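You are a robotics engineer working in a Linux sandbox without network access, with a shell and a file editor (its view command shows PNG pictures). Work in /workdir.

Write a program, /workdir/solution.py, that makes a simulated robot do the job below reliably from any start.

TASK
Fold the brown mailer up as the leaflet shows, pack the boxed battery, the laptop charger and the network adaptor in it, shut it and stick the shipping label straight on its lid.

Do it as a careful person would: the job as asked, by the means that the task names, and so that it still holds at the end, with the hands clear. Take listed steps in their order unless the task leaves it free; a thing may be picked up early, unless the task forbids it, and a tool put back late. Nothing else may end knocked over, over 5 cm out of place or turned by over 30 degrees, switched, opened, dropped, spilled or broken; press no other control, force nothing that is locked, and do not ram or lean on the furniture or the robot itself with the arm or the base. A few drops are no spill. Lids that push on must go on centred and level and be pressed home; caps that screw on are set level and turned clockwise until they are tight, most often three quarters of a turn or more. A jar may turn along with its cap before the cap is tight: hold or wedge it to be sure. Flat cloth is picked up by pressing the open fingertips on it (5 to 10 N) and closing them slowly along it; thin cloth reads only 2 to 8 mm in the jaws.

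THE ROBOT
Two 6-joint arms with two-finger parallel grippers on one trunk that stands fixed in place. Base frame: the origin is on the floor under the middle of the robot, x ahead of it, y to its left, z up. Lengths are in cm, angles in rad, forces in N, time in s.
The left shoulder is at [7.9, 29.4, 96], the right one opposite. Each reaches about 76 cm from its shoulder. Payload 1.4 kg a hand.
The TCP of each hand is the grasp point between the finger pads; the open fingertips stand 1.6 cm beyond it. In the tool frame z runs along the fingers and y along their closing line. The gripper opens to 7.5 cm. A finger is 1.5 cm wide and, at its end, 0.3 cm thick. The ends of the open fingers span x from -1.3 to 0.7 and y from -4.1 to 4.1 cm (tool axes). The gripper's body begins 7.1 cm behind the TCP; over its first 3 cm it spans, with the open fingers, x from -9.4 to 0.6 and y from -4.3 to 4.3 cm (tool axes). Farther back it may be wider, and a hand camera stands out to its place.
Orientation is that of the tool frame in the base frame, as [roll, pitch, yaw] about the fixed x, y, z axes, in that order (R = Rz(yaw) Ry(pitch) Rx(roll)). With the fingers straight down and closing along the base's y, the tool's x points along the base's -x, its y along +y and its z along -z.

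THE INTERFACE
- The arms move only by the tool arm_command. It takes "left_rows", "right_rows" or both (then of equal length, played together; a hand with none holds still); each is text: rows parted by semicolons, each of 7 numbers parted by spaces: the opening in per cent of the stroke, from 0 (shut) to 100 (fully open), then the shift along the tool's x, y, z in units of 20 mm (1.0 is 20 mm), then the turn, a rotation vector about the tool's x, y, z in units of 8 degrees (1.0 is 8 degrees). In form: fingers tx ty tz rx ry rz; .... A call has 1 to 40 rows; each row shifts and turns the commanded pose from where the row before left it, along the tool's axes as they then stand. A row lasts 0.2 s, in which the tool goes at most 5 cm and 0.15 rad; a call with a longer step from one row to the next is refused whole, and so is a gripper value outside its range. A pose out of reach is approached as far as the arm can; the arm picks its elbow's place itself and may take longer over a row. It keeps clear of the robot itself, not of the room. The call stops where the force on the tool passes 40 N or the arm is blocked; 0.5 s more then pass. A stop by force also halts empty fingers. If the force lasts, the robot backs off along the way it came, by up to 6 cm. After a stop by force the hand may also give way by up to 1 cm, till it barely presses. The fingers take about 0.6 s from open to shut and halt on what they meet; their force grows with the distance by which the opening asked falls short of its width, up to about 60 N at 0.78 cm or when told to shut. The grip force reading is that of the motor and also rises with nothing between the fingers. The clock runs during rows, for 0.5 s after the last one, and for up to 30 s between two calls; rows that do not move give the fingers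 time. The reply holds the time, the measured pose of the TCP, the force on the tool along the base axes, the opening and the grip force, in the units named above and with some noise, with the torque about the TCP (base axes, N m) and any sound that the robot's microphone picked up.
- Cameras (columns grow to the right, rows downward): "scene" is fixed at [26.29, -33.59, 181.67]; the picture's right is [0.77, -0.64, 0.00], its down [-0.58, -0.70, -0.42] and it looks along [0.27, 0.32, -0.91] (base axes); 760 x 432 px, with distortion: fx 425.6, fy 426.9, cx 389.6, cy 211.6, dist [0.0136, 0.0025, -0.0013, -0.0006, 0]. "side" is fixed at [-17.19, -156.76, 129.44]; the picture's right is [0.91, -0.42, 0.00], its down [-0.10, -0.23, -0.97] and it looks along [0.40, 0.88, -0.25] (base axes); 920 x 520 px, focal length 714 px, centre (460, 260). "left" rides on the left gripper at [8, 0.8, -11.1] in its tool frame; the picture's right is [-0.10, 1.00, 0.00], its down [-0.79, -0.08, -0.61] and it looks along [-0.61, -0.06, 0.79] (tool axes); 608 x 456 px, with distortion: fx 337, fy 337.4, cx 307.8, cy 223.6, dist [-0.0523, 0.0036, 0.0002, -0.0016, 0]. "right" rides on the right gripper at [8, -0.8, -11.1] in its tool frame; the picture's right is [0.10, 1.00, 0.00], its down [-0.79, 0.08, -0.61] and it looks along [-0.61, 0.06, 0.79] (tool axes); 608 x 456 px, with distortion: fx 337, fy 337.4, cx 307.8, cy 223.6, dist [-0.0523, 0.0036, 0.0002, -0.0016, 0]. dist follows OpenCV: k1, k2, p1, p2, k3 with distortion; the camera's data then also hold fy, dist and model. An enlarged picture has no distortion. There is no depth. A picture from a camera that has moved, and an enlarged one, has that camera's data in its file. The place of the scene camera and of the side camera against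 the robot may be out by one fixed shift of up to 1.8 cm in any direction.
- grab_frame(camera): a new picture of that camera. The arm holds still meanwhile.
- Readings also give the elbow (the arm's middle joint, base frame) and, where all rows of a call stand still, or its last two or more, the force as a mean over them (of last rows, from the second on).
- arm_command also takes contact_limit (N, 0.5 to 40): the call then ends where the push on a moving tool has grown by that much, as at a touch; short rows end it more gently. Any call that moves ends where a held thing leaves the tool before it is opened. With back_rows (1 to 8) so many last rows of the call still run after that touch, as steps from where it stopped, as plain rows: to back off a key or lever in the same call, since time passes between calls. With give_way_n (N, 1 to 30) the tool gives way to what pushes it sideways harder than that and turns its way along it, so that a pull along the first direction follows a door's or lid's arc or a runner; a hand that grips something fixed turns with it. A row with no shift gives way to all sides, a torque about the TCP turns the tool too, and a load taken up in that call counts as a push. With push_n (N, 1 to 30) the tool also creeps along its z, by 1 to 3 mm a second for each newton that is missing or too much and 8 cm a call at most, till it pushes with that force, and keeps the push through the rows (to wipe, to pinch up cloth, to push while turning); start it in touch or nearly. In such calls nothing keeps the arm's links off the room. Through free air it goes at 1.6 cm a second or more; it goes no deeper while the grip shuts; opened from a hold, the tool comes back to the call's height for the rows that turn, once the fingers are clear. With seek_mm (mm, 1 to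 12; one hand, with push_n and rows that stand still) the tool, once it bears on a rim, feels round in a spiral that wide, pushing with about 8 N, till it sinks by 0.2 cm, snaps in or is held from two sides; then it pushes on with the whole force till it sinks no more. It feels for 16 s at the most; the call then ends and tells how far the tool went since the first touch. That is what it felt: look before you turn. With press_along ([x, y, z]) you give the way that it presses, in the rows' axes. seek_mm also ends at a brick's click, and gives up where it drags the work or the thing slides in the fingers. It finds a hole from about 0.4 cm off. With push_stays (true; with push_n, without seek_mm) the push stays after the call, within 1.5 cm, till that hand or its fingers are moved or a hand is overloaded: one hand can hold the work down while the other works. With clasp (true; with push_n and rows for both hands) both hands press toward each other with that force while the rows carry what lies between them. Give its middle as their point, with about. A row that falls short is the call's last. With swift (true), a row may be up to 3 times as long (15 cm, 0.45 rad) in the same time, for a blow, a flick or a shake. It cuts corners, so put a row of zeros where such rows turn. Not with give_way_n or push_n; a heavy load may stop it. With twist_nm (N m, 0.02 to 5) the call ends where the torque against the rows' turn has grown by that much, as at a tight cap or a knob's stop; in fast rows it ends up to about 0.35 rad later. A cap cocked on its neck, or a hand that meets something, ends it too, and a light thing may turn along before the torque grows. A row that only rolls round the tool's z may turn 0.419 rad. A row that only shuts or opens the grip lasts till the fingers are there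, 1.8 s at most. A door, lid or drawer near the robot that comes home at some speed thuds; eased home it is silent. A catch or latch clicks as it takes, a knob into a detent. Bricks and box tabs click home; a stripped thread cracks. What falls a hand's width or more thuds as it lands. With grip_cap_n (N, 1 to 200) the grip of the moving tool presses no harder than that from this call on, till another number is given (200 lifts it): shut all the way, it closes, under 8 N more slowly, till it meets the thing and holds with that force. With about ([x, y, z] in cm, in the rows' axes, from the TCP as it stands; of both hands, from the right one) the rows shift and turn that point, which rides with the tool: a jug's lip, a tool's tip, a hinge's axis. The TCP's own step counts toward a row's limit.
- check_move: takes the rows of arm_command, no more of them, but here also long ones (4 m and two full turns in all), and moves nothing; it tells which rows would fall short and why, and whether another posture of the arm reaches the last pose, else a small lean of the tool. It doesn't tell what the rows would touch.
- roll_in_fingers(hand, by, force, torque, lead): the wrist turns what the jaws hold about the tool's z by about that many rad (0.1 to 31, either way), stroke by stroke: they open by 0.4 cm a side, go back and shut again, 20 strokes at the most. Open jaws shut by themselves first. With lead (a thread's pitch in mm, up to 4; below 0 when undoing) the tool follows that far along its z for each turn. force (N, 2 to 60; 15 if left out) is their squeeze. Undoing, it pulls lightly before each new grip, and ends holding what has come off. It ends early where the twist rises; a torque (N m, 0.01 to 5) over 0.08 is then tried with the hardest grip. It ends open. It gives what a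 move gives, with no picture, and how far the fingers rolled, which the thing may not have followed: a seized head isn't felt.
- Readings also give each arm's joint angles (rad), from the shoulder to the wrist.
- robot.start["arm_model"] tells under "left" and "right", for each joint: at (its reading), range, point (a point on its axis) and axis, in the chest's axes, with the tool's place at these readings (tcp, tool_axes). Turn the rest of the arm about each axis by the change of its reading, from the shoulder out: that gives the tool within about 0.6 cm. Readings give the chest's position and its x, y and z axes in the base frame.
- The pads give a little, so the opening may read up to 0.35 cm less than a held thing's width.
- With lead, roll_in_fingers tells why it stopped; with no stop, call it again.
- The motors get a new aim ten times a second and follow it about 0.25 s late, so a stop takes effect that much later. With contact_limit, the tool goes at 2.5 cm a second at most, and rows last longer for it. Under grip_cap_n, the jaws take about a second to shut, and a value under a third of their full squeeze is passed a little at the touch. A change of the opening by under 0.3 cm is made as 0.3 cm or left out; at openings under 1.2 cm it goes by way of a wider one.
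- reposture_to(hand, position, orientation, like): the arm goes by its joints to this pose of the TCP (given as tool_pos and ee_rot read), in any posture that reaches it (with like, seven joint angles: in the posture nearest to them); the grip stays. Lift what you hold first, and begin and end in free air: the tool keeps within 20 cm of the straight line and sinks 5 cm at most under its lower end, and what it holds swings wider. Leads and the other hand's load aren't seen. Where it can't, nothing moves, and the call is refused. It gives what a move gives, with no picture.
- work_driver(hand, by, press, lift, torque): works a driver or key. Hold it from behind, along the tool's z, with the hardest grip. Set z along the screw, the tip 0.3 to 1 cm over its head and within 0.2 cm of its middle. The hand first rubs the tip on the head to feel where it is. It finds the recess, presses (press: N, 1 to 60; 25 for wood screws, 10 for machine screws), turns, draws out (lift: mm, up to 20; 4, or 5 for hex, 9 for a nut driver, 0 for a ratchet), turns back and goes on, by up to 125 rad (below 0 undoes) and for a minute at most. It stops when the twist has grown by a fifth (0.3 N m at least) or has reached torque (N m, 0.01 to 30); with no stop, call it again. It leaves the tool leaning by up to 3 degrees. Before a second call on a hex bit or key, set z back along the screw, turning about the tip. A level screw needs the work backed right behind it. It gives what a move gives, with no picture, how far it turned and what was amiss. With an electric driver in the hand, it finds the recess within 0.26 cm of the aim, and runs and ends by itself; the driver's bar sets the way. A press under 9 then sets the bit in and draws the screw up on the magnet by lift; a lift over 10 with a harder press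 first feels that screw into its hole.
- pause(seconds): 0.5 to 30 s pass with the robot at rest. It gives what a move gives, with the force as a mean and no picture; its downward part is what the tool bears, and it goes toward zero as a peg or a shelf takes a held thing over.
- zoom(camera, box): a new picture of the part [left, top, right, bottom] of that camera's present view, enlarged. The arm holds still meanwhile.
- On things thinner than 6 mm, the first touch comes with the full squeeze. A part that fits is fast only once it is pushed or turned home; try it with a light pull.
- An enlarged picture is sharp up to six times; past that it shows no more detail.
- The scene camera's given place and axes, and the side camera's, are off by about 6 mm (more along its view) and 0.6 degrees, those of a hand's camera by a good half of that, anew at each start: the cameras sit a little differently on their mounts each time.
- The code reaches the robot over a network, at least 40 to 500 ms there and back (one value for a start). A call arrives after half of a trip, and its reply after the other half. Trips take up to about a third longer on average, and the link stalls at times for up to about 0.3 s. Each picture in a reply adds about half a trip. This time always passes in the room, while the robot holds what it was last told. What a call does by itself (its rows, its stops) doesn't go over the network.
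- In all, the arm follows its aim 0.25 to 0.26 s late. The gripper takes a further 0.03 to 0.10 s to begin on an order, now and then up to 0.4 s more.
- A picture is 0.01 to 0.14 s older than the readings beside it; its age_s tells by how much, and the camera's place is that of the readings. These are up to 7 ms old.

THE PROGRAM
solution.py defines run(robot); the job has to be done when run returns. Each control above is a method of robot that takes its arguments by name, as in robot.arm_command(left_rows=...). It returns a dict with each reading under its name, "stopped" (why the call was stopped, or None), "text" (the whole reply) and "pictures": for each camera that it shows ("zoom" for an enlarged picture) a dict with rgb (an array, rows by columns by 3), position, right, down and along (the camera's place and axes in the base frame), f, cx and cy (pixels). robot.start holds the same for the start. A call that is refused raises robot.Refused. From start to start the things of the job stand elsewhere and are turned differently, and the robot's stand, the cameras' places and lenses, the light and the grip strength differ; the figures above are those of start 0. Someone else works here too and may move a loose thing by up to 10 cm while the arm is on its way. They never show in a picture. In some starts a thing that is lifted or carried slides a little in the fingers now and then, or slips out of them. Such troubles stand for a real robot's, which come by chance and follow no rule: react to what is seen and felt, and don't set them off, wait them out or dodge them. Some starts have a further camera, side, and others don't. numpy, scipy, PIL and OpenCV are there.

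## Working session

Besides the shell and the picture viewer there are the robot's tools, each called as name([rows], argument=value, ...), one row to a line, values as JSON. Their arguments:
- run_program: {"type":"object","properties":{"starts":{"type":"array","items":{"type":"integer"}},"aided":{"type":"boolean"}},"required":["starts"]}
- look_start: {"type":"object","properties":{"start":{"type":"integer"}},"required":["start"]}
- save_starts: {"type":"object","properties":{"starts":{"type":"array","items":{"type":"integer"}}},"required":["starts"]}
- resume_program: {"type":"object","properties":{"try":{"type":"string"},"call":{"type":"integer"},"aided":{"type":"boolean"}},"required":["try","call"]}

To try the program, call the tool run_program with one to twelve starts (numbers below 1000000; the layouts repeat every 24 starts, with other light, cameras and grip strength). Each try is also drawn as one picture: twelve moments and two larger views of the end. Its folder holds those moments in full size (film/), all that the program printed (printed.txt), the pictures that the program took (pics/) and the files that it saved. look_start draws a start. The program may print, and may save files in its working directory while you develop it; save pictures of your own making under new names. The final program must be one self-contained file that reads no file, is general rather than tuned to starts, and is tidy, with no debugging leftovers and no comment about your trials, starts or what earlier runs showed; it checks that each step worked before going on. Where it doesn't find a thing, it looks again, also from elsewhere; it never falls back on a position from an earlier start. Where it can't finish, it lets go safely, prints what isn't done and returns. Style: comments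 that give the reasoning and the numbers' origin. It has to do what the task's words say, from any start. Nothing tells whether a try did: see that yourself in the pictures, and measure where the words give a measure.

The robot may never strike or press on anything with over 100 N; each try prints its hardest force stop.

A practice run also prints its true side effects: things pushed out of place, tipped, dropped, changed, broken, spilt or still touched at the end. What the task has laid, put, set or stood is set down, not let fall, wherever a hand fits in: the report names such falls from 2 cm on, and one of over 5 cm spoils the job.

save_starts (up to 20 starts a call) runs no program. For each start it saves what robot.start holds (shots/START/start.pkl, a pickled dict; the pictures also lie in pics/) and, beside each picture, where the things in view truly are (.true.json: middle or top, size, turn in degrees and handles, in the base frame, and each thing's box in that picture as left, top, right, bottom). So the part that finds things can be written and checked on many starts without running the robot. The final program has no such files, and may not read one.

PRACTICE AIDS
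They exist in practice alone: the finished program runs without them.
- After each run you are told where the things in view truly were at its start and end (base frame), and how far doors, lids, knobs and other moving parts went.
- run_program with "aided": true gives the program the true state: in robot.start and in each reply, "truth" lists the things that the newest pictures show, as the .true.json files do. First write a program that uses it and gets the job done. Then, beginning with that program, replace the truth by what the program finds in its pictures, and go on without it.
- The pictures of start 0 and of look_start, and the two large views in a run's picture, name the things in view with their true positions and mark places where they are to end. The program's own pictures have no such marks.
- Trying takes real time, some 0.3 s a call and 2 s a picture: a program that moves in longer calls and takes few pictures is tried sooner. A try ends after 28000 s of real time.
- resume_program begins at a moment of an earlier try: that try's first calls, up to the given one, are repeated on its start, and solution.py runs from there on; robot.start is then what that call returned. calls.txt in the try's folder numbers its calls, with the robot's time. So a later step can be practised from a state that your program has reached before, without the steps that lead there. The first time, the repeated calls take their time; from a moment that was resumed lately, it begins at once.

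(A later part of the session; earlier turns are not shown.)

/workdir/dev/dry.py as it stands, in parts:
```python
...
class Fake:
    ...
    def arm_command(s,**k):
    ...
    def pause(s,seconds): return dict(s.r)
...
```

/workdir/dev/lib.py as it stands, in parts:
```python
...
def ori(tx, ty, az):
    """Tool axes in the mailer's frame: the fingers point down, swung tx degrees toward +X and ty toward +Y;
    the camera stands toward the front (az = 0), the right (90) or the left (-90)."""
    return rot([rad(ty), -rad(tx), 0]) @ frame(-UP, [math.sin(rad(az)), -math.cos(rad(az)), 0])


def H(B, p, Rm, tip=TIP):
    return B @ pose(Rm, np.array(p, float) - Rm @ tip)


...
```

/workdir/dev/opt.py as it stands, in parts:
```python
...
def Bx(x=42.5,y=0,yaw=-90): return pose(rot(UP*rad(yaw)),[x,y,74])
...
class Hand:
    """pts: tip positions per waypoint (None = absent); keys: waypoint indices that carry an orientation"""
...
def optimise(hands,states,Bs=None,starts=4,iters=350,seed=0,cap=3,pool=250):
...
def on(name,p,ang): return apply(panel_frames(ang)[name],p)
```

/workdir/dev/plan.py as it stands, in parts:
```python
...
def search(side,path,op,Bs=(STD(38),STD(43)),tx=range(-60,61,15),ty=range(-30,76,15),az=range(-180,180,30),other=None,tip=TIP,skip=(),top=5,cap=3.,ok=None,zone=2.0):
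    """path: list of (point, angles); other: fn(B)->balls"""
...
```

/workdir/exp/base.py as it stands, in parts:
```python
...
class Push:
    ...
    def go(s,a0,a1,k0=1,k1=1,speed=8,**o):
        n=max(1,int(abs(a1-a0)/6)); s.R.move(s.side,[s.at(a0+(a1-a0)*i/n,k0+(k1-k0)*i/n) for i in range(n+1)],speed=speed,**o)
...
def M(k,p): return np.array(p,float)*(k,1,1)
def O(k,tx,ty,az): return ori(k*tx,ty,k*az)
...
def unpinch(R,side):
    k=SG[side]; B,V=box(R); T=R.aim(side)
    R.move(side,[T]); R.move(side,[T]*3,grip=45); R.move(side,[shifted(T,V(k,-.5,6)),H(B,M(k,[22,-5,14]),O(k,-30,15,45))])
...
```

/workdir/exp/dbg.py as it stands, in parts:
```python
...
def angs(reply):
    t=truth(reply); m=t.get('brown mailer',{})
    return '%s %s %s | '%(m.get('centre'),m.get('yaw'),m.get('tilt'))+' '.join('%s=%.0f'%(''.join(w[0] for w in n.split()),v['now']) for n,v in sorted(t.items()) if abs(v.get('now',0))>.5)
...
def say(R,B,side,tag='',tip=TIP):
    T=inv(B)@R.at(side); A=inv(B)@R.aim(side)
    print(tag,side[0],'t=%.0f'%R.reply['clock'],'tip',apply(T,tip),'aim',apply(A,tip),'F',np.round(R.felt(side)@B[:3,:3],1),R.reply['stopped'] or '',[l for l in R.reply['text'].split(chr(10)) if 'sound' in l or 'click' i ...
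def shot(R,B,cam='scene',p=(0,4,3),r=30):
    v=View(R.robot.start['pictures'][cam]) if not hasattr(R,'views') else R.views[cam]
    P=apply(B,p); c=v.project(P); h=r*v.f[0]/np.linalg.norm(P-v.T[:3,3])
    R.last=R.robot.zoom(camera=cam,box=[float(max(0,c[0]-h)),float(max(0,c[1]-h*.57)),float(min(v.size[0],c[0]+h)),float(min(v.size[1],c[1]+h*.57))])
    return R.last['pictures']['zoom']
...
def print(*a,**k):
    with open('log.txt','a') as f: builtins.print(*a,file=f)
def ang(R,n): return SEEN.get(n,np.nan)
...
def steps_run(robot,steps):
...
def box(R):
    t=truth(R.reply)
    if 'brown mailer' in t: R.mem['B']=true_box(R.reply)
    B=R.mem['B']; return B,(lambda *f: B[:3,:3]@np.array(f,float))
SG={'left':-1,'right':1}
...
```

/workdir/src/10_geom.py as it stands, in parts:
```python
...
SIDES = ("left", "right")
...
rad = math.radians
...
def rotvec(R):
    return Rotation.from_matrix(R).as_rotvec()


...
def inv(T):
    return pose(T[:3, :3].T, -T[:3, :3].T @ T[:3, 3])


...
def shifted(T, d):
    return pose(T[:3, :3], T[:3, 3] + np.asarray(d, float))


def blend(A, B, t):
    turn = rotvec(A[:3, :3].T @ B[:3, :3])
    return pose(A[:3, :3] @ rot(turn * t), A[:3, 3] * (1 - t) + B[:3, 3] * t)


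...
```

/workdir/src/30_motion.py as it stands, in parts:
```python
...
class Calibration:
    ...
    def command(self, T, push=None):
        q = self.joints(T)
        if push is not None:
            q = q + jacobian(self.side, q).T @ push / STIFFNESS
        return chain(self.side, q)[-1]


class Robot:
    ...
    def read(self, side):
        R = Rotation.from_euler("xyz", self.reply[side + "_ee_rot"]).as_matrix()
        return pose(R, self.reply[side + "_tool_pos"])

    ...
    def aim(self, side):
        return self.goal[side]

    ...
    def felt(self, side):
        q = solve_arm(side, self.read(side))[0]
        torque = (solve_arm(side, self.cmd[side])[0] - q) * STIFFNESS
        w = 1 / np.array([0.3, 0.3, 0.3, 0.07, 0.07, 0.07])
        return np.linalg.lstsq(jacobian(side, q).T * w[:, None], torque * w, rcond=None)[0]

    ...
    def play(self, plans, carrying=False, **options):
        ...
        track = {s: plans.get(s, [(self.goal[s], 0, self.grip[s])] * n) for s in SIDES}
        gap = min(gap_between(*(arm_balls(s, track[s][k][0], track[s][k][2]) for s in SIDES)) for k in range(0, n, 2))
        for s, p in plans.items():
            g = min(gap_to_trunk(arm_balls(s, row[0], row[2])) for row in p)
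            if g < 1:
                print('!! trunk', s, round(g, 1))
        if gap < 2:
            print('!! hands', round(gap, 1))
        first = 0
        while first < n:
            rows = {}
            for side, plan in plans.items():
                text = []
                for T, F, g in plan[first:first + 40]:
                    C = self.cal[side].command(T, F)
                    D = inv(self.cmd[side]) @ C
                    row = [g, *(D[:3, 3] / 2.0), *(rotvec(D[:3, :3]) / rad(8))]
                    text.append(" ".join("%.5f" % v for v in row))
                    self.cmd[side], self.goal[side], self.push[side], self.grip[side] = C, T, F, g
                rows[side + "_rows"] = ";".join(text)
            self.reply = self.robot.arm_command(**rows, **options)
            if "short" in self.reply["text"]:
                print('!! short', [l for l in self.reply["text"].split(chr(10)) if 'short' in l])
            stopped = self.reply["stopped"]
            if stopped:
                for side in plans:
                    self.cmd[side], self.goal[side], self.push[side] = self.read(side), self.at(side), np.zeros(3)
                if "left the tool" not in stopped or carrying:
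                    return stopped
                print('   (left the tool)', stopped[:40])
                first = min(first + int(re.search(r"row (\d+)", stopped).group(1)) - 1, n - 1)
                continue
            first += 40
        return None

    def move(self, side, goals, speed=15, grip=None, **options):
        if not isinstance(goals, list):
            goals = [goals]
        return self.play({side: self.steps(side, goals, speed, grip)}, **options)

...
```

```bash
cd /workdir; python3 - <<'E'
s=open('src/30_motion.py').read()
s=s.replace("""                for side in plans:
                    self.cmd[side], self.goal[side], self.push[side] = self.read(side), self.at(side), np.zeros(3)
                if "left""","""                # A stop sets the command of both arms back to where they stand.
                for side in SIDES:
                    plans.setdefault(side, [(self.goal[side], self.push[side], self.grip[side])] * n)
                    self.cmd[side], self.goal[side], self.push[side] = self.read(side), self.at(side), np.zeros(3)
                if "left""")
open('src/30_motion.py','w').write(s)
E
cat > exp/e.py <<'E'
def wg(R,side): return 'w%.2f g%.0f'%(R.reply[side+'_gripper_width'],R.reply[side+'_grip_force'])
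def roll(R,side):
    k=SG[side]; B,V=box(R); Y=0
    def at(phi,r,F,w=None,tx=0):
        X=9.63-r*np.cos(rad(phi))-.15*np.sin(rad(phi)); z=7.45-r*np.sin(rad(phi))+.15*np.cos(rad(phi)); w=10.47-X if w is None else w
        Rm=O(k,tx,30,0); return H(B,(k*X,Y,z),Rm,np.array([0,-w/2*k*np.sign(Rm[0,1]),1.6])),V(k*F[0],0,F[1]),w/.075
    R.move(side,[at(15,3.5,(0,-3),6,-10),at(22,3.,(-1,-4),4.2)],speed=4); say(R,B,side,wg(R,side))
    for a in ((32,3.6,(-3,-6)),(45,4.4,(-3,-7)),(58,5.,(-2,-7)),(70,5.5,(-2,-7)),(78,5.8,(-1,-7)),(84,6.,(-1,-7)),(90,6.2,(-1,-7))):
        R.move(side,[at(*a)]*2,speed=3); say(R,B,side,'%d '%a[0]+wg(R,side))
    T=R.aim(side)
    R.move(side,[(T,V(0,0,-7))]*6,grip=0,grip_cap_n=15); say(R,B,side,'shut '+wg(R,side))
    R.move(side,[T]*4,grip=45); say(R,B,side,'45 '+wg(R,side))
def roll1(R): roll(R,'right')
def run(robot): steps_run(robot,[up1,roll1])
E
POSE="42.5 1.2 -91" dev/b 33:up1 | grep -v trunk | grep '!!\|resume\|Error'
```

```text
resume 033_start4 call 97
```

resume_program(try="033_start4", call=97, aided=true)

```text
start 4: the program ran to its end; ended at 244 s after 11 calls; force stops 0; side effects: sp box front is still touched; sp box right inner is still touched; picture: runs/037_start4/film.png
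truly, at the start (base frame, cm): brown mailer middle [45.3, 2.2, 74.1], turned -81.0 degrees; boxed battery middle [56.8, 41.1, 74.8], turned -91.0 degrees; brown mailer inside top [45.7, 2.2, 74.3], turned -81.0 degrees; laptop charger middle [33.1, 35.3, 75.1], turned 85.0 degrees; network adaptor middle [58.2, -16.3, 74.8], turned 33.0 degrees; shipping label middle [58.4, -30.0, 81.5], turned -102.0 degrees; brown mailer left front ear middle [35.1, 12.9, 74.1], turned to -0.0 degrees (shut 90.0, open 0.0); brown mailer left inner wall middle [42.0, 23.8, 74.1], turned to 0.0 degrees (shut 90.0, open 0.0); brown mailer left wall top middle [42.6, 19.9, 74.1], turned to 0.0 degrees (shut 90.0, open 0.0); brown mailer left outer wall middle [43.2, 16.0, 74.1], turned to -0.0 degrees (shut 90.0, open 0.0); brown mailer left back ear middle [51.7, 15.4, 74.1], turned to 0.0 degrees (shut 90.0, open 0.0); brown mailer front wall middle [36.8, 0.9, 74.1], turned to -0.0 degrees (shut 90.0, open 0.0); brown mailer left lid wing middle [60.1, 16.4, 74.1], turned to 0.0 degrees (shut 90.0, open 0.0); brown mailer back wall middle [53.7, 3.4, 74.1], turned to -0.0 degrees (shut 90.0, open 0.0); brown mailer right inner wall middle [48.5, -19.5, 74.1], turned to 0.0 degrees (shut 90.0, open 0.0); brown mailer right front ear middle [38.8, -11.1, 74.1], turned to -0.0 degrees (shut 90.0, open 0.0)
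truly, at the end (base frame, cm): brown mailer middle [42.3, 1.5, 74.1], turned -91.0 degrees; boxed battery middle [56.8, 41.1, 74.8], turned -91.0 degrees; brown mailer inside top [42.7, 1.5, 74.3], turned -91.0 degrees; laptop charger middle [33.1, 35.3, 75.1], turned 85.0 degrees; network adaptor middle [58.2, -16.3, 74.8], turned 33.0 degrees; shipping label middle [58.4, -30.0, 81.5], turned -102.0 degrees; brown mailer right outer wall middle [42.1, -8.9, 77.8], turned to 89.4 degrees (shut 90.0, open 0.0); brown mailer right front ear middle [39.4, -8.5, 77.6], turned to 89.4 degrees (shut 90.0, open 0.0); brown mailer right inner wall middle [42.1, -7.6, 78.2], turned to 101.3 degrees (shut 90.0, open 0.0); brown mailer left front ear middle [39.9, 11.8, 77.6], turned to 84.2 degrees (shut 90.0, open 0.0); brown mailer right wall top middle [42.1, -8.6, 81.6], turned to 68.5 degrees (shut 90.0, open 0.0); brown mailer right back ear middle [47.3, -8.7, 78.2], turned to 89.0 degrees (shut 90.0, open 0.0); brown mailer front wall middle [37.5, 1.6, 77.8], turned to 91.1 degrees (shut 90.0, open 0.0); brown mailer left outer wall middle [42.7, 15.5, 74.2], turned to 0.4 degrees (shut 90.0, open 0.0); brown mailer left back ear middle [47.9, 12.0, 78.2], turned to 72.3 degrees (shut 90.0, open 0.0); brown mailer back wall middle [49.4, 1.3, 77.1], turned to 53.4 degrees (shut 90.0, open 0.0)
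truly, parts that move: brown mailer left front ear turns from 90 (shut) to 0 (open) degrees: -0 at the start, -0 to 84.2 on the way, 84.2 at the end; brown mailer left inner wall turns from 90 (shut) to 0 (open) degrees: 0 at the start, 0 to 0 on the way, 0 at the end; brown mailer left wall top turns from 90 (shut) to 0 (open) degrees: 0 at the start, 0 to 0 on the way, 0 at the end; brown mailer left outer wall turns from 90 (shut) to 0 (open) degrees: -0 at the start, -0 to 0.4 on the way, 0.4 at the end; brown mailer left back ear turns from 90 (shut) to 0 (open) degrees: 0 at the start, 0 to 72.3 on the way, 72.3 at the end; brown mailer front wall turns from 90 (shut) to 0 (open) degrees: -0 at the start, -0 to 91.8 on the way, 91.1 at the end; brown mailer left lid wing turns from 90 (shut) to 0 (open) degrees: 0 at the start, 0 to 0 on the way, 0 at the end; brown mailer back wall turns from 90 (shut) to 0 (open) degrees: -0 at the start, -0 to 53.4 on the way, 53.4 at the end
```

```bash
cd /workdir; cat $(dev/last)/log.txt | grep -v 'trunk\|hands' | cut -c1-230
```

```text
== roll1
w4.20 g1 r t=230 tip [ 8.91 -1.12  5.79] aim [8.89 0.   6.47] F [-0.2  1.2 -3. ]   | [42.3, 1.5, 74.1] -91.0 0 | bw=53 fw=91 lbe=72 lfe=84 rbe=86 rfe=89 riw=54 row=85 rwt=73
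32 w3.93 g1 r t=231 tip [ 8.68 -1.07  5.09] aim [ 8.48 -0.    5.67] F [-2.5  1.2 -5.6]   | [42.3, 1.5, 74.1] -91.0 0 | bw=53 fw=91 lbe=72 lfe=84 rbe=88 rfe=89 riw=57 row=87 rwt=78
45 w3.93 g1 r t=232 tip [ 8.56 -1.06  3.74] aim [8.44 0.   4.44] F [-2.4  0.8 -5.7]   | [42.3, 1.5, 74.1] -91.0 0 | bw=53 fw=91 lbe=72 lfe=84 rbe=88 rfe=89 riw=66 row=88 rwt=79
58 w3.45 g0 r t=234 tip [ 8.78 -1.06  2.43] aim [ 8.66 -0.    3.29] F [-1.2  0.2 -4.5]   | [42.3, 1.5, 74.1] -91.0 0 | bw=53 fw=91 lbe=72 lfe=84 rbe=88 rfe=89 riw=79 row=88 rwt=77
70 w2.70 g1 r t=235 tip [ 9.1  -0.99  1.77] aim [ 9.04 -0.    2.33] F [-1.6  1.  -6.4]   | [42.3, 1.5, 74.1] -91.0 0 | bw=53 fw=91 lbe=72 lfe=84 rbe=89 rfe=89 riw=89 row=89 rwt=75
78 w2.19 g0 r t=236 tip [ 9.48 -0.56  1.19] aim [ 9.37 -0.    1.81] F [-0.5 -0.2 -4.8]   | [42.3, 1.5, 74.1] -91.0 0 | bw=53 fw=91 lbe=72 lfe=84 rbe=89 rfe=89 riw=95 row=89 rwt=75
84 w1.74 g7 r t=237 tip [ 9.69 -0.51  1.18] aim [ 9.66 -0.    1.5 ] F [-0.9  0.6 -6.7]   | [42.3, 1.5, 74.1] -91.0 0 | bw=53 fw=91 lbe=72 lfe=84 rbe=90 rfe=90 riw=101 row=90 rwt=72
   (left the tool) stopped in row 2 (right hand): the held 
90 w1.05 g4 r t=240 tip [ 9.89 -0.42  0.93] aim [ 9.98 -0.    1.25] F [-0.4  0.1 -5.9]   | [42.3, 1.5, 74.1] -91.0 0 | bw=53 fw=91 lbe=72 lfe=84 rbe=89 rfe=90 riw=110 row=90 rwt=69
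shut w0.87 g20 r t=242 tip [10.05 -0.38  0.91] aim [ 9.98 -0.    1.25] F [ 0.3  0.1 -6. ]   | [42.3, 1.5, 74.1] -91.0 0 | bw=53 fw=91 lbe=72 lfe=84 rbe=90 rfe=90 riw=111 row=90 rwt=69
45 w3.39 g0 r t=244 tip [10.02 -0.19  1.03] aim [ 9.98 -0.    1.25] F [ 0.3 -0.2  1. ]   | [42.3, 1.5, 74.1] -91.0 0 | bw=53 fw=91 lbe=72 lfe=84 rbe=89 rfe=89 riw=101 row=89 rwt=68
```

```bash
cd /workdir; cat > /tmp/a.py <<'E'
from opt import *
base={'front':88,'right outer':90,'right top':80,'right inner':100,'left front ear':84,'left back ear':72,'right front ear':90,'right back ear':90}
A=(45,70,95)
sts=[{**base,'back':a} for a in A]
for X,r in ((-8.7,6),(-8.7,4.5)):
  optimise([Hand('left',[on('back',(X,4.9+r,-.5),s) for s in sts],keys=(0,2),zone=1.5)],sts,[Bx(42.5,1.2)],starts=3)
E
dev/py /tmp/a.py
```

```text
-0.3  l [[12, 38, -98], [13, 54, -100]] l:back@2=0.2 l:front@2=0.3 l:left front ear@2=0.3 l:lid@2=0.4
-0.4  l [[5, 38, -101], [6, 52, -102]] l:back@2=0.0 l:lid@2=0.0 l:front@2=0.1 l:left wing@2=0.5
-0.5  l [[-22, 45, 83], [-19, 54, 96]] l:back@2=0.1 l:front@2=0.1 l:left back ear@1=0.1 l:room@2=0.2
-1.2  l [[13, 30, -97], [21, 52, -97]] l:front@2=-0.7 l:back@2=-0.7 l:left front ear@2=-0.7 l:left back ear@2=-0.6
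-2.3  l [[59, -7, 12], [59, -13, 12]] l:left back ear@0=-1.6 l:back@1=-1.4 l:left wing@0=-1.0 l:table@0=1.4
-2.3  l [[55, -11, -5], [56, -10, -5]] l:left wing@1=-1.6 l:left back ear@0=-1.6 l:back@0=-1.5 l:room@0=-0.4
```

```bash
cd /workdir; cat > exp/e.py <<'E'
def wg(R,side): return 'w%.2f g%.0f'%(R.reply[side+'_gripper_width'],R.reply[side+'_grip_force'])
def roll(R,side):
    k=SG[side]; B,V=box(R); Y=1
    def at(phi,r,F,w=None,tx=0):
        X=9.63-r*np.cos(rad(phi))-.15*np.sin(rad(phi)); z=7.45-r*np.sin(rad(phi))+.15*np.cos(rad(phi)); w=10.47-X if w is None else w
        Rm=O(k,tx,32,0); return H(B,(k*X,Y,z),Rm,np.array([0,-w/2*k*np.sign(Rm[0,1]),1.6])),V(k*F[0],0,F[1]),w/.075
    R.move(side,[at(15,4.5,(0,-3),6,-10),at(25,4.4,(-1,-4),5)]+[at(*a) for a in ((45,4.6,(-3,-5)),(58,5.2,(-2,-5)),(70,6,(-2,-5)),(80,7.2,(-1,-15)))],speed=3); say(R,B,side,wg(R,side))
    R.mem['T']=at(90,7.15,(0,0))[0]
def roll1(R): roll(R,'right')
def wall90(R):
    unpinch(R,'left'); B,V=box(R); say(R,B,'right','alone')
    P=Push(R,'left',B,'back','flap',(-8.7,24.5,-.9),{12:(42,34,15),60:(62,22,15),146:(62,20,15)},28,tip=np.array([.3,0,-1.2]))
    T=P.at(35,0)[0]
    R.move('left',[shifted(T,V(-10,-5,5)),shifted(T,V(-5,0,0)),T],grip=0); P.go(35,92,0,1); say(R,B,'left','92'); P.go(92,102); say(R,B,'left','102')
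    side='right'; T2=R.mem['T']
    R.move(side,[(T2,V(0,0,-10))]*6,grip=0,grip_cap_n=25); say(R,B,side,'shut '+wg(R,side))
    P.go(102,70,1,0); say(R,B,'left','70')
    R.move('left',[shifted(R.aim('left'),V(-10,0,0))])
    Rm=ori(30,40,-30); T=H(B,(-3,-5.3,6),Rm)
    R.move('left',[shifted(T,V(-5,-5,8)),shifted(T,V(0,-3,0)),T,(T,V(0,5,0))]); say(R,B,'left','front')
    R.move('left',[(T,V(0,10,0))]); say(R,B,'left','front')
    R.move(side,[T2]*4,grip=45); say(R,B,side,'45 '+wg(R,side))
def run(robot): steps_run(robot,[up1,roll1,wall90])
E
POSE="42.5 1.2 -91" dev/b 33:up1 | grep -v trunk | grep '!!\|resume\|Error'
```

```text
resume 033_start4 call 97
```

resume_program(try="033_start4", call=97, aided=true)

```text
start 4: the program crashed; ended at 236 s after 4 calls; force stops 0; side effects: sp box right side is still touched; sp box right inner is still touched; sp box right roll is still touched; picture: runs/038_start4/film.png
truly, at the start (base frame, cm): brown mailer middle [45.3, 2.2, 74.1], turned -81.0 degrees; boxed battery middle [56.8, 41.1, 74.8], turned -91.0 degrees; brown mailer inside top [45.7, 2.2, 74.3], turned -81.0 degrees; laptop charger middle [33.1, 35.3, 75.1], turned 85.0 degrees; network adaptor middle [58.2, -16.3, 74.8], turned 33.0 degrees; shipping label middle [58.4, -30.0, 81.5], turned -102.0 degrees; brown mailer left front ear middle [35.1, 12.9, 74.1], turned to -0.0 degrees (shut 90.0, open 0.0); brown mailer left inner wall middle [42.0, 23.8, 74.1], turned to 0.0 degrees (shut 90.0, open 0.0); brown mailer left wall top middle [42.6, 19.9, 74.1], turned to 0.0 degrees (shut 90.0, open 0.0); brown mailer left outer wall middle [43.2, 16.0, 74.1], turned to -0.0 degrees (shut 90.0, open 0.0); brown mailer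 left back ear middle [51.7, 15.4, 74.1], turned to 0.0 degrees (shut 90.0, open 0.0); brown mailer front wall middle [36.8, 0.9, 74.1], turned to -0.0 degrees (shut 90.0, open 0.0); brown mailer left lid wing middle [60.1, 16.4, 74.1], turned to 0.0 degrees (shut 90.0, open 0.0); brown mailer back wall middle [53.7, 3.4, 74.1], turned to -0.0 degrees (shut 90.0, open 0.0); brown mailer right inner wall middle [48.5, -19.5, 74.1], turned to 0.0 degrees (shut 90.0, open 0.0); brown mailer right front ear middle [38.8, -11.1, 74.1], turned to -0.0 degrees (shut 90.0, open 0.0)
truly, at the end (base frame, cm): brown mailer middle [42.4, 1.6, 74.2], turned -91.0 degrees; boxed battery middle [56.8, 41.1, 74.8], turned -91.0 degrees; brown mailer inside top [42.8, 1.6, 74.3], turned -91.0 degrees; laptop charger middle [33.1, 35.3, 75.1], turned 85.0 degrees; network adaptor middle [58.2, -16.3, 74.8], turned 33.0 degrees; shipping label middle [58.4, -30.0, 81.5], turned -102.0 degrees; brown mailer right inner wall middle [42.3, -7.5, 78.2], turned to 91.1 degrees (shut 90.0, open 0.0); brown mailer right outer wall middle [42.3, -8.8, 77.9], turned to 89.2 degrees (shut 90.0, open 0.0); brown mailer right front ear middle [39.5, -8.4, 77.7], turned to 89.4 degrees (shut 90.0, open 0.0); brown mailer left front ear middle [39.7, 11.8, 77.6], turned to 84.2 degrees (shut 90.0, open 0.0); brown mailer right wall top middle [42.3, -8.5, 81.6], turned to 78.4 degrees (shut 90.0, open 0.0); brown mailer right back ear middle [47.5, -8.5, 78.3], turned to 88.9 degrees (shut 90.0, open 0.0); brown mailer front wall middle [37.5, 1.6, 77.8], turned to 90.4 degrees (shut 90.0, open 0.0); brown mailer left outer wall middle [42.5, 15.6, 74.2], turned to 0.2 degrees (shut 90.0, open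 0.0); brown mailer left back ear middle [47.8, 12.2, 78.2], turned to 72.3 degrees (shut 90.0, open 0.0); brown mailer back wall middle [49.4, 1.5, 77.1], turned to 53.4 degrees (shut 90.0, open 0.0)
truly, parts that move: brown mailer left front ear turns from 90 (shut) to 0 (open) degrees: -0 at the start, -0 to 84.2 on the way, 84.2 at the end; brown mailer left inner wall turns from 90 (shut) to 0 (open) degrees: 0 at the start, 0 to 0 on the way, 0 at the end; brown mailer left wall top turns from 90 (shut) to 0 (open) degrees: 0 at the start, 0 to 0 on the way, 0 at the end; brown mailer left outer wall turns from 90 (shut) to 0 (open) degrees: -0 at the start, -0 to 0.4 on the way, 0.2 at the end; brown mailer left back ear turns from 90 (shut) to 0 (open) degrees: 0 at the start, 0 to 72.3 on the way, 72.3 at the end; brown mailer front wall turns from 90 (shut) to 0 (open) degrees: -0 at the start, -0 to 91.8 on the way, 90.4 at the end; brown mailer left lid wing turns from 90 (shut) to 0 (open) degrees: 0 at the start, 0 to 0 on the way, 0 at the end; brown mailer back wall turns from 90 (shut) to 0 (open) degrees: -0 at the start, -0 to 53.4 on the way, 53.4 at the end
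Traceback (most recent call last):
  File "solution.py", line 727, in run
    def run(robot): steps_run(robot,[up1,roll1,wall90])
                    ~~~~~~~~~^^^^^^^^^^^^^^^^^^^^^^^^^^
  File "solution.py", line 547, in steps_run
    print('==',f.__name__); r=f(R)
                              ~^^^
  File "solution.py", line 715, in wall90
    unpinch(R,'left'); B,V=box(R); say(R,B,'right','alone')
    ~~~~~~~^^^^^^^^^^
  File "solution.py", line 671, in unpinch
    R.move(side,[T]); R.move(side,[T]*3,grip=45); R.move(side,[shifted(T,V(k,-.5,6)),H(B,M(k,[22,-5,14]),O(k,-30,15,45))])
                      ~~~~~~^^^^^^^^^^^^^^^^^^^^
  File "solution.py", line 426, in move
    return self.play({side: self.steps(side, goals, speed, grip)}, **options)
           ~~~~~~~~~^^^^^^^^^^^^^^^^^^^^^^^^^^^^^^^^^^^^^^^^^^^^^^^^^^^^^^^^^
  File "solution.py", line 406, in play
    self.reply = self.robot.arm_command(**rows, **options)
                 ~~~~~~~~~~~~~~~~~~~~~~^^^^^^^^^^^^^^^^^^^
  File "solution.py", line 533, in g
    r=f(**k); s.n+=1
Refused: row 1 steps farther than a row can; nothing moved
```

```bash
cd /workdir; cat $(dev/last)/log.txt | grep -v 'trunk\|hands' | cut -c1-230
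```

```text
== roll1
w2.28 g2 r t=233 tip [ 9.47 -0.09  0.75] aim [9.35 1.   0.39] F [ -1.9   4.1 -21.7]   | [42.3, 1.5, 74.1] -91.0 0 | bw=53 fw=91 lbe=72 lfe=84 rbe=89 rfe=89 riw=94 row=89 rwt=75
== wall90
   (left the tool) stopped in row 2 (right hand): the held 
```

```bash
cd /workdir; python3 - <<'E'
s=open('src/30_motion.py').read()
a=s.index("        first = 0\n"); b=s.index("    def move(")
s=s[:a]+'''        todo = [{s: p[k] for s, p in plans.items()} for k in range(n)]
        while todo:
            rows, index = {s: [] for s in todo[0]}, []
            for k, step in enumerate(todo):
                goals = {s: self.cal[s].command(T, F) for s, (T, F, _) in step.items()}
                # The interface takes 5 cm and 0.15 rad a row; a longer step is cut up.
                parts = math.ceil(max(max(np.linalg.norm(D[:3, 3]) / 4.5, np.linalg.norm(rotvec(D[:3, :3])) / 0.14, 1)
                                      for D in (inv(self.cmd[s]) @ C for s, C in goals.items())))
                if index and len(index) + parts > 40:
                    break
                for s, C in goals.items():
                    first = self.cmd[s]
                    for i in range(parts):
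                        mid = blend(first, C, (i + 1) / parts)
                        D = inv(self.cmd[s]) @ mid
                        row = [step[s][2], *(D[:3, 3] / 2.0), *(rotvec(D[:3, :3]) / rad(8))]
                        rows[s].append(" ".join("%.5f" % v for v in row))
                        self.cmd[s] = mid
                    self.goal[s], self.push[s], self.grip[s] = step[s]
                index += [k] * parts
            self.reply = self.robot.arm_command(**{s + "_rows": ";".join(r) for s, r in rows.items()}, **options)
            if "short" in self.reply["text"]:
                print('!! short', [l for l in self.reply["text"].split(chr(10)) if 'short' in l])
            stopped = self.reply["stopped"]
            if not stopped:
                todo = todo[index[-1] + 1:]
                continue
            # A stop sets the command of both arms back to where they stand.
            idle = {s: (self.goal[s], self.push[s], self.grip[s]) for s in SIDES}
            for s in SIDES:
                self.cmd[s], self.goal[s], self.push[s] = self.read(s), self.at(s), np.zeros(3)
            if "left the tool" not in stopped or carrying:
                return stopped
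            print('   (left the tool)', stopped[:40])
            row = re.search(r"row (\\d+)", stopped)
            done = index[min(int(row.group(1)), len(index)) - 1] if row else index[-1]
            todo = [{**idle, **step} for step in todo[done:]]
        return None

'''+s[b:]
open('src/30_motion.py','w').write(s)
s=open('exp/e.py').read()
s=s.replace("(80,7.2,(-1,-15))","(80,6.9,(-1,-12))").replace("at(90,7.15,","at(90,6.8,")
open('exp/e.py','w').write(s)
E
POSE="42.5 1.2 -91" dev/b 33:up1 | grep -v trunk | grep '!!\|resume\|Error'
```

```text
resume 033_start4 call 97
```

resume_program(try="033_start4", call=97, aided=true)

```text
start 4: the program ran to its end; ended at 263 s after 14 calls; force stops 0; side effects: sp box right roll is still touched; picture: runs/039_start4/film.png
truly, at the start (base frame, cm): brown mailer middle [45.3, 2.2, 74.1], turned -81.0 degrees; boxed battery middle [56.8, 41.1, 74.8], turned -91.0 degrees; brown mailer inside top [45.7, 2.2, 74.3], turned -81.0 degrees; laptop charger middle [33.1, 35.3, 75.1], turned 85.0 degrees; network adaptor middle [58.2, -16.3, 74.8], turned 33.0 degrees; shipping label middle [58.4, -30.0, 81.5], turned -102.0 degrees; brown mailer left front ear middle [35.1, 12.9, 74.1], turned to -0.0 degrees (shut 90.0, open 0.0); brown mailer left inner wall middle [42.0, 23.8, 74.1], turned to 0.0 degrees (shut 90.0, open 0.0); brown mailer left wall top middle [42.6, 19.9, 74.1], turned to 0.0 degrees (shut 90.0, open 0.0); brown mailer left outer wall middle [43.2, 16.0, 74.1], turned to -0.0 degrees (shut 90.0, open 0.0); brown mailer left back ear middle [51.7, 15.4, 74.1], turned to 0.0 degrees (shut 90.0, open 0.0); brown mailer front wall middle [36.8, 0.9, 74.1], turned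 to -0.0 degrees (shut 90.0, open 0.0); brown mailer left lid wing middle [60.1, 16.4, 74.1], turned to 0.0 degrees (shut 90.0, open 0.0); brown mailer back wall middle [53.7, 3.4, 74.1], turned to -0.0 degrees (shut 90.0, open 0.0); brown mailer right inner wall middle [48.5, -19.5, 74.1], turned to 0.0 degrees (shut 90.0, open 0.0); brown mailer right front ear middle [38.8, -11.1, 74.1], turned to -0.0 degrees (shut 90.0, open 0.0)
truly, at the end (base frame, cm): brown mailer middle [45.3, 0.3, 74.1], turned -104.0 degrees; boxed battery middle [56.8, 41.1, 74.8], turned -91.0 degrees; brown mailer inside top [45.7, 0.2, 74.3], turned -104.0 degrees; laptop charger middle [33.1, 35.3, 75.1], turned 85.0 degrees; network adaptor middle [58.2, -16.3, 74.8], turned 33.0 degrees; shipping label middle [58.4, -30.0, 81.5], turned -102.0 degrees; brown mailer right inner wall middle [43.0, -9.0, 78.0], turned to 99.3 degrees (shut 90.0, open 0.0); brown mailer right outer wall middle [42.8, -9.7, 77.8], turned to 89.6 degrees (shut 90.0, open 0.0); brown mailer right front ear middle [39.7, -8.6, 77.9], turned to 89.4 degrees (shut 90.0, open 0.0); brown mailer right back ear middle [46.6, -10.3, 78.1], turned to 89.3 degrees (shut 90.0, open 0.0); brown mailer right wall top middle [42.9, -9.4, 81.5], turned to 80.1 degrees (shut 90.0, open 0.0); brown mailer front wall middle [40.0, 1.7, 77.7], turned to 80.7 degrees (shut 90.0, open 0.0); brown mailer left front ear middle [44.6, 11.0, 77.9], turned to 84.1 degrees (shut 90.0, open 0.0); brown mailer back wall middle [51.1, -1.1, 77.7], turned to 74.1 degrees (shut 90.0, open 0.0); brown mailer right lid wing middle [49.8, -13.0, 85.7], turned to 0.1 degrees (shut 90.0, open 0.0); brown mailer left back ear middle [51.7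, 9.7, 78.1], turned to 72.2 degrees (shut 90.0, open 0.0)
truly, parts that move: brown mailer left front ear turns from 90 (shut) to 0 (open) degrees: -0 at the start, -0 to 84.2 on the way, 84.1 at the end; brown mailer left inner wall turns from 90 (shut) to 0 (open) degrees: 0 at the start, 0 to 0 on the way, -0 at the end; brown mailer left wall top turns from 90 (shut) to 0 (open) degrees: 0 at the start, 0 to 0 on the way, 0 at the end; brown mailer left outer wall turns from 90 (shut) to 0 (open) degrees: -0 at the start, -0 to 0.4 on the way, 0.4 at the end; brown mailer left back ear turns from 90 (shut) to 0 (open) degrees: 0 at the start, 0 to 72.3 on the way, 72.2 at the end; brown mailer front wall turns from 90 (shut) to 0 (open) degrees: -0 at the start, -0 to 91.8 on the way, 80.7 at the end; brown mailer left lid wing turns from 90 (shut) to 0 (open) degrees: 0 at the start, 0 to 0 on the way, -0 at the end; brown mailer back wall turns from 90 (shut) to 0 (open) degrees: -0 at the start, -0 to 75.9 on the way, 74.1 at the end
```

```bash
cd /workdir; cat $(dev/last)/log.txt | grep -v 'trunk\|hands' | cut -c1-230
```

```text
== roll1
   (left the tool) stopped in row 19 (right hand): the held
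w2.22 g0 r t=234 tip [ 9.37 -0.03  0.79] aim [9.38 1.   0.68] F [ -1.4   3.  -16.4]   | [42.4, 1.5, 74.1] -91.0 0 | bw=53 fw=91 lbe=72 lfe=84 rbe=89 rfe=89 riw=90 row=89 rwt=80
== wall90
alone r t=240 tip [ 9.45 -0.11  0.84] aim [9.38 0.9  0.68] F [ -1.5   3.3 -16.9]   | [42.4, 1.5, 74.2] -91.0 0 | bw=53 fw=80 lfe=84 rbe=89 rfe=89 riw=98 row=89 rwt=75
92 l t=248 tip [-6.79  6.29 17.98] aim [-6.38  6.23 18.63] F [ 1.3 -0.9  0.7]   | [41.8, 1.8, 74.3] -88.0 1 | bw=76 fw=80 l=17 rbe=89 rfe=89 riw=95 row=89 rwt=76 tf=1
102 l t=250 tip [-7.25  3.75 17.81] aim [-6.38  2.81 18.36] F [ 2.7 -2.   0.5]   | [41.2, 2.0, 74.3] -85.0 1 | bw=76 fw=80 l=23 rbe=91 rfe=90 riw=96 row=90 rwt=75
shut w1.62 g25 r t=251 tip [ 9.45 -0.23  0.89] aim [9.98 0.9  0.65] F [  0.1   3.8 -15.2]   | [41.2, 2.0, 74.3] -85.0 2 | bw=76 fw=79 l=22 rbe=90 rfe=89 riw=102 row=90 rwt=72
70 l t=254 tip [-6.36 13.3  16.98] aim [-6.38 13.58 17.13] F [0.1 0.2 0.3]   | [41.2, 2.0, 74.3] -85.0 2 | bw=76 fw=79 l=9 rbe=90 rfe=89 riw=103 row=90 rwt=72
front l t=260 tip [-3.34 -5.26  6.1 ] aim [-3.  -5.3  6. ] F [ 2.1  6.6 -3.1]   | [42.7, 1.3, 74.4] -93.0 2 | bw=76 fw=89 lbe=72 lfe=84 rbe=89 rfe=90 riw=108 row=90 rwt=72
front l t=261 tip [-3.29 -4.42  6.59] aim [-3.  -5.3  6. ] F [ 1.2  9.4 -1.2]   | [43.1, 1.1, 74.6] -95.0 2 | bw=76 fw=91 lbe=72 lfe=84 rbe=90 rfe=90 riw=107 row=90 rwt=73
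45 w3.39 g1 r t=263 tip [9.84 1.   1.11] aim [9.98 0.9  0.65] F [-0.2  1.4 -2.9]   | [45.3, 0.3, 74.1] -104.0 0 | bw=74 fw=81 lbe=72 lfe=84 rbe=89 rfe=89 riw=99 row=90 rwt=80
```

```bash
cd /workdir; tail -16 runs/039_start4/calls.txt | cut -c1-200; cat > /tmp/e2.py <<'E'
def away(R):
    side='right'; B,V=box(R); T=R.aim(side); print(R.reply['text'])
    R.move('left',[shifted(R.aim('left'),V(-5,-8,8))])
    R.move(side,[shifted(T,T[:3,2]*-2)],speed=4); say(R,B,side,'up'); print(R.reply['text'])
    R.move(side,[shifted(T,T[:3,2]*-10),H(B,M(1,[22,-5,14]),O(1,-30,15,45))]); say(R,B,side,'away'); shot(R,B,'scene',(0,0,5),20)
def run(robot): steps_run(robot,[up1,roll1,wall90,away])
E
sed -i '$d' exp/e.py; cat /tmp/e2.py >> exp/e.py; POSE="45.3 .3 -104" dev/b 39:wall90 | grep -v trunk | grep '!!\|resume\|Error'
```

```text
96 226.2 s arm_command
97 227.9 s arm_command
98 232.8 s arm_command
99 233.9 s arm_command
100 235.8 s arm_command
101 237.2 s arm_command
102 239.8 s arm_command
103 243.5 s arm_command
104 248.2 s arm_command
105 249.6 s arm_command
106 251.4 s arm_command
107 254.3 s arm_command
108 255.7 s arm_command
109 259.8 s arm_command
110 260.8 s arm_command
111 262.9 s arm_command
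resume 039_start4 call 111
```

resume_program(try="039_start4", call=111, aided=true)

```text
start 4: the program ran to its end; ended at 268 s after 4 calls; force stops 0; side effects: none; picture: runs/040_start4/film.png
truly, at the start (base frame, cm): brown mailer middle [45.3, 2.2, 74.1], turned -81.0 degrees; boxed battery middle [56.8, 41.1, 74.8], turned -91.0 degrees; brown mailer inside top [45.7, 2.2, 74.3], turned -81.0 degrees; laptop charger middle [33.1, 35.3, 75.1], turned 85.0 degrees; network adaptor middle [58.2, -16.3, 74.8], turned 33.0 degrees; shipping label middle [58.4, -30.0, 81.5], turned -102.0 degrees; brown mailer left front ear middle [35.1, 12.9, 74.1], turned to -0.0 degrees (shut 90.0, open 0.0); brown mailer left inner wall middle [42.0, 23.8, 74.1], turned to 0.0 degrees (shut 90.0, open 0.0); brown mailer left wall top middle [42.6, 19.9, 74.1], turned to 0.0 degrees (shut 90.0, open 0.0); brown mailer left outer wall middle [43.2, 16.0, 74.1], turned to -0.0 degrees (shut 90.0, open 0.0); brown mailer left back ear middle [51.7, 15.4, 74.1], turned to 0.0 degrees (shut 90.0, open 0.0); brown mailer front wall middle [36.8, 0.9, 74.1], turned to -0.0 degrees (shut 90.0, open 0.0); brown mailer left lid wing middle [60.1, 16.4, 74.1], turned to 0.0 degrees (shut 90.0, open 0.0); brown mailer back wall middle [53.7, 3.4, 74.1], turned to -0.0 degrees (shut 90.0, open 0.0); brown mailer right inner wall middle [48.5, -19.5, 74.1], turned to 0.0 degrees (shut 90.0, open 0.0); brown mailer right front ear middle [38.8, -11.1, 74.1], turned to -0.0 degrees (shut 90.0, open 0.0)
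truly, at the end (base frame, cm): brown mailer middle [45.1, 0.3, 74.1], turned -105.0 degrees; boxed battery middle [56.8, 41.1, 74.8], turned -91.0 degrees; brown mailer inside top [45.5, 0.2, 74.3], turned -105.0 degrees; laptop charger middle [33.1, 35.3, 75.1], turned 85.0 degrees; network adaptor middle [58.2, -16.3, 74.8], turned 33.0 degrees; shipping label middle [58.4, -30.0, 81.5], turned -102.0 degrees; brown mailer right wall top middle [42.6, -9.4, 81.5], turned to 80.3 degrees (shut 90.0, open 0.0); brown mailer right lid wing middle [49.6, -13.1, 85.7], turned to 0.1 degrees (shut 90.0, open 0.0); brown mailer right front ear middle [39.4, -8.6, 77.9], turned to 89.3 degrees (shut 90.0, open 0.0); brown mailer right outer wall middle [42.5, -9.7, 77.8], turned to 89.6 degrees (shut 90.0, open 0.0); brown mailer right inner wall middle [42.7, -9.0, 78.0], turned to 99.1 degrees (shut 90.0, open 0.0); brown mailer front wall middle [39.8, 1.7, 77.7], turned to 80.7 degrees (shut 90.0, open 0.0); brown mailer left front ear middle [44.5, 11.0, 77.9], turned to 84.1 degrees (shut 90.0, open 0.0); brown mailer right back ear middle [46.3, -10.4, 78.1], turned to 89.3 degrees (shut 90.0, open 0.0); brown mailer left outer wall middle [48.7, 13.8, 74.2], turned to 0.4 degrees (shut 90.0, open 0.0); brown mailer left back ear middle [51.6, 9.6, 78.1], turned to 72.2 degrees (shut 90.0, open 0.0)
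truly, parts that move: brown mailer left front ear turns from 90 (shut) to 0 (open) degrees: -0 at the start, -0 to 84.2 on the way, 84.1 at the end; brown mailer left inner wall turns from 90 (shut) to 0 (open) degrees: 0 at the start, 0 to 0 on the way, -0 at the end; brown mailer left wall top turns from 90 (shut) to 0 (open) degrees: 0 at the start, 0 to 0 on the way, 0 at the end; brown mailer left outer wall turns from 90 (shut) to 0 (open) degrees: -0 at the start, -0 to 0.4 on the way, 0.4 at the end; brown mailer left back ear turns from 90 (shut) to 0 (open) degrees: 0 at the start, 0 to 72.3 on the way, 72.2 at the end; brown mailer front wall turns from 90 (shut) to 0 (open) degrees: -0 at the start, -0 to 91.8 on the way, 80.7 at the end; brown mailer left lid wing turns from 90 (shut) to 0 (open) degrees: 0 at the start, 0 to 0 on the way, -0 at the end; brown mailer back wall turns from 90 (shut) to 0 (open) degrees: -0 at the start, -0 to 75.9 on the way, 73.3 at the end
```

```bash
cd /workdir; cat $(dev/last)/log.txt | grep -v 'trunk\|hands' | cut -c1-330; ls $(dev/last)/pics
```

```text
== away
clock: 262.9
left_tool_pos: [41.23, 5.74, 84.1]
left_ee_rot: [-2.974, 1.026, 2.813]
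left_contact_force: [-2.4, 0.4, -0.6]
left_mean force: [-1.97, 0.93, -0.61]
left_ft_torque: [-0.01, 0.09, -0.02]
left_gripper_width: 0.0
left_grip_force: 36.7
left_joint angles: [0.62, 0.319, 0.0, 2.47, -0.679, 1.653, 0.15]
left_elbow: [14.4, 23.99, 121.1]
right_tool_pos: [42.13, -8.19, 76.57]
right_ee_rot: [3.089, 0.534, 3.128]
right_contact_force: [-1.8, -2.6, 3.8]
right_mean force: [-3.14, -2.81, 3.33]
right_ft_torque: [0.11, 0.06, -0.01]
right_gripper_width: 3.39
right_grip_force: 0.2
right_joint angles: [0.588, 0.599, 0.0, 2.016, 0.045, 1.817, 0.527]
right_elbow: [19.99, -20.6, 117.8]
right joints allow a turn about the tool's z of: [1.571, -2.618]
chest position: [-0.01, -0.0, 95.97]
chest axes: [[1.0, 0.0, 0.0001], [0.0, 1.0, 0.0], [-0.0001, 0.0, 1.0]]
up r t=266 tip [ 9.36 -1.15  1.82] aim [ 9.29 -1.02  2.35] F [ 1.  -0.9  3.3]   | [45.1, 0.3, 74.1] -105.0 0 | bw=73 fw=81 lfe=84 l=8 rbe=89 rfe=89 riw=99 row=90 rwt=80
clock: 265.8
left_tool_pos: [30.03, 12.56, 88.4]
left_ee_rot: [-2.935, 0.822, 2.745]
left_contact_force: [1.8, -0.7, -0.4]
left_ft_torque: [-0.02, -0.05, 0.03]
left_gripper_width: 0.0
left_grip_force: 36.9
left_joint angles: [0.565, -0.335, 0.0, 2.702, -0.063, 1.491, 0.115]
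left_elbow: [0.38, 33.59, 120.91]
right_tool_pos: [40.84, -8.33, 77.29]
right_ee_rot: [3.102, 0.518, -3.137]
right_contact_force: [2.6, 0.7, -3.0]
right_ft_torque: [0.07, -0.09, 0.06]
right_gripper_width: 3.39
right_grip_force: 0.0
right_joint angles: [0.604, 0.555, 0.0, 2.046, 0.08, 1.82, 0.529]
right_elbow: [19.09, -20.99, 118.4]
right joints allow a turn about the tool's z of: [1.571, -2.618]
chest position: [-0.01, -0.0, 95.97]
chest axes: [[1.0, 0.0, 0.0], [0.0, 1.0, 0.0], [0.0, 0.0, 1.0]]
away r t=268 tip [22.19 -4.86 13.6 ] aim [22. -5. 14.] F [ 0.9 -0.6  2.6]   | [45.1, 0.3, 74.1] -105.0 0 | fw=81 lbe=72 lfe=84 rbe=89 rfe=89 riw=99 row=90 rwt=80
155_zoom.json
155_zoom.png
```

```bash
cd /workdir; cat > exp/e.py <<'E'
def hyst(R):
    B,V=box(R)
    def fw(): return ang(R,'front wall')
    def to(a,wait=0):
        a0=fw(); fwd=a>a0
        P=Push(R,'left',B,'front','front',(-5 if fwd else -6.5,-4.9-6,-.5 if fwd else .5),{0:(16,35,-90),90:(22,40,-90)} if fwd else {0:(22,10,-90),90:(22,-5,-90)},24 if fwd else -10)
        s=a0-12 if fwd else a0+12
        T=P.at(s,0)[0]; top=T.copy(); top[2,3]=74+11.5; cur=R.aim('left').copy(); cur[2,3]=74+11.5
        R.move('left',[cur,top,T]); P.go(s,a,0,min(1.3,abs(a-a0)/45)); 
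        if wait: R.reply=R.robot.pause(seconds=wait)
        ap=fw(); F=np.linalg.norm(R.felt('left'))
        P.go(a,(a0+a)/2-25 if fwd else a0+12,.5,0,15); r=fw()
        R.reply=R.robot.pause(seconds=5); print('from %.1f apex %.1f F %.1f rest %.1f later %.1f'%(a0,ap,F,r,fw()),angs(R.reply))
    for a in (58,90,40,90,15,90,110,130,130): to(a)
    to(130,25)
def run(robot): steps_run(robot,[over,hyst])
E
POSE="42.1 1.4 -89" dev/b 30:over | grep -v trunk | grep '!!\|resume\|Error' | sort | uniq -c
```

```text
      1 resume 030_start4 call 32
numpy/linalg/_linalg.py:2431: RuntimeWarning: invalid value encountered in det
  r = _umath_linalg.det(a, signature=signature)
Traceback (most recent call last):
  File "/workdir/dev/dry.py", line 38, in <module>
    try: S.run(f)
         ~~~~~^^^
  File "/workdir/solution.py", line 730, in run
    def run(robot): steps_run(robot,[over,hyst])
                    ~~~~~~~~~^^^^^^^^^^^^^^^^^^^
  File "/workdir/solution.py", line 557, in steps_run
    print('==',f.__name__); r=f(R)
                              ~^^^
  File "/workdir/solution.py", line 728, in hyst
    for a in (58,90,40,90,15,90,110,130,130): to(a)
                                              ~~^^^
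  File "/workdir/solution.py", line 723, in to
    R.move('left',[cur,top,T]); P.go(s,a,0,min(1.3,abs(a-a0)/45));
    ~~~~~~^^^^^^^^^^^^^^^^^^^^
  File "/workdir/solution.py", line 436, in move
    return self.play({side: self.steps(side, goals, speed, grip)}, **options)
                            ~~~~~~~~~~^^^^^^^^^^^^^^^^^^^^^^^^^^
  File "/workdir/solution.py", line 373, in steps
    np.linalg.norm(rotvec(A[:3, :3].T @ B[:3, :3])) / min(0.12, 0.03 + speed * 0.01), 1)
                   ~~~~~~^^^^^^^^^^^^^^^^^^^^^^^^^
  File "/workdir/solution.py", line 30, in rotvec
    return Rotation.from_matrix(R).as_rotvec()
           ~~~~~~~~~~~~~~~~~~~~^^^
  File "scipy/spatial/transform/_rotation.pyx", line 1159, in scipy.spatial.transform._rotation.Rotation.from_matrix
numpy.linalg.LinAlgError: SVD did not converge
```

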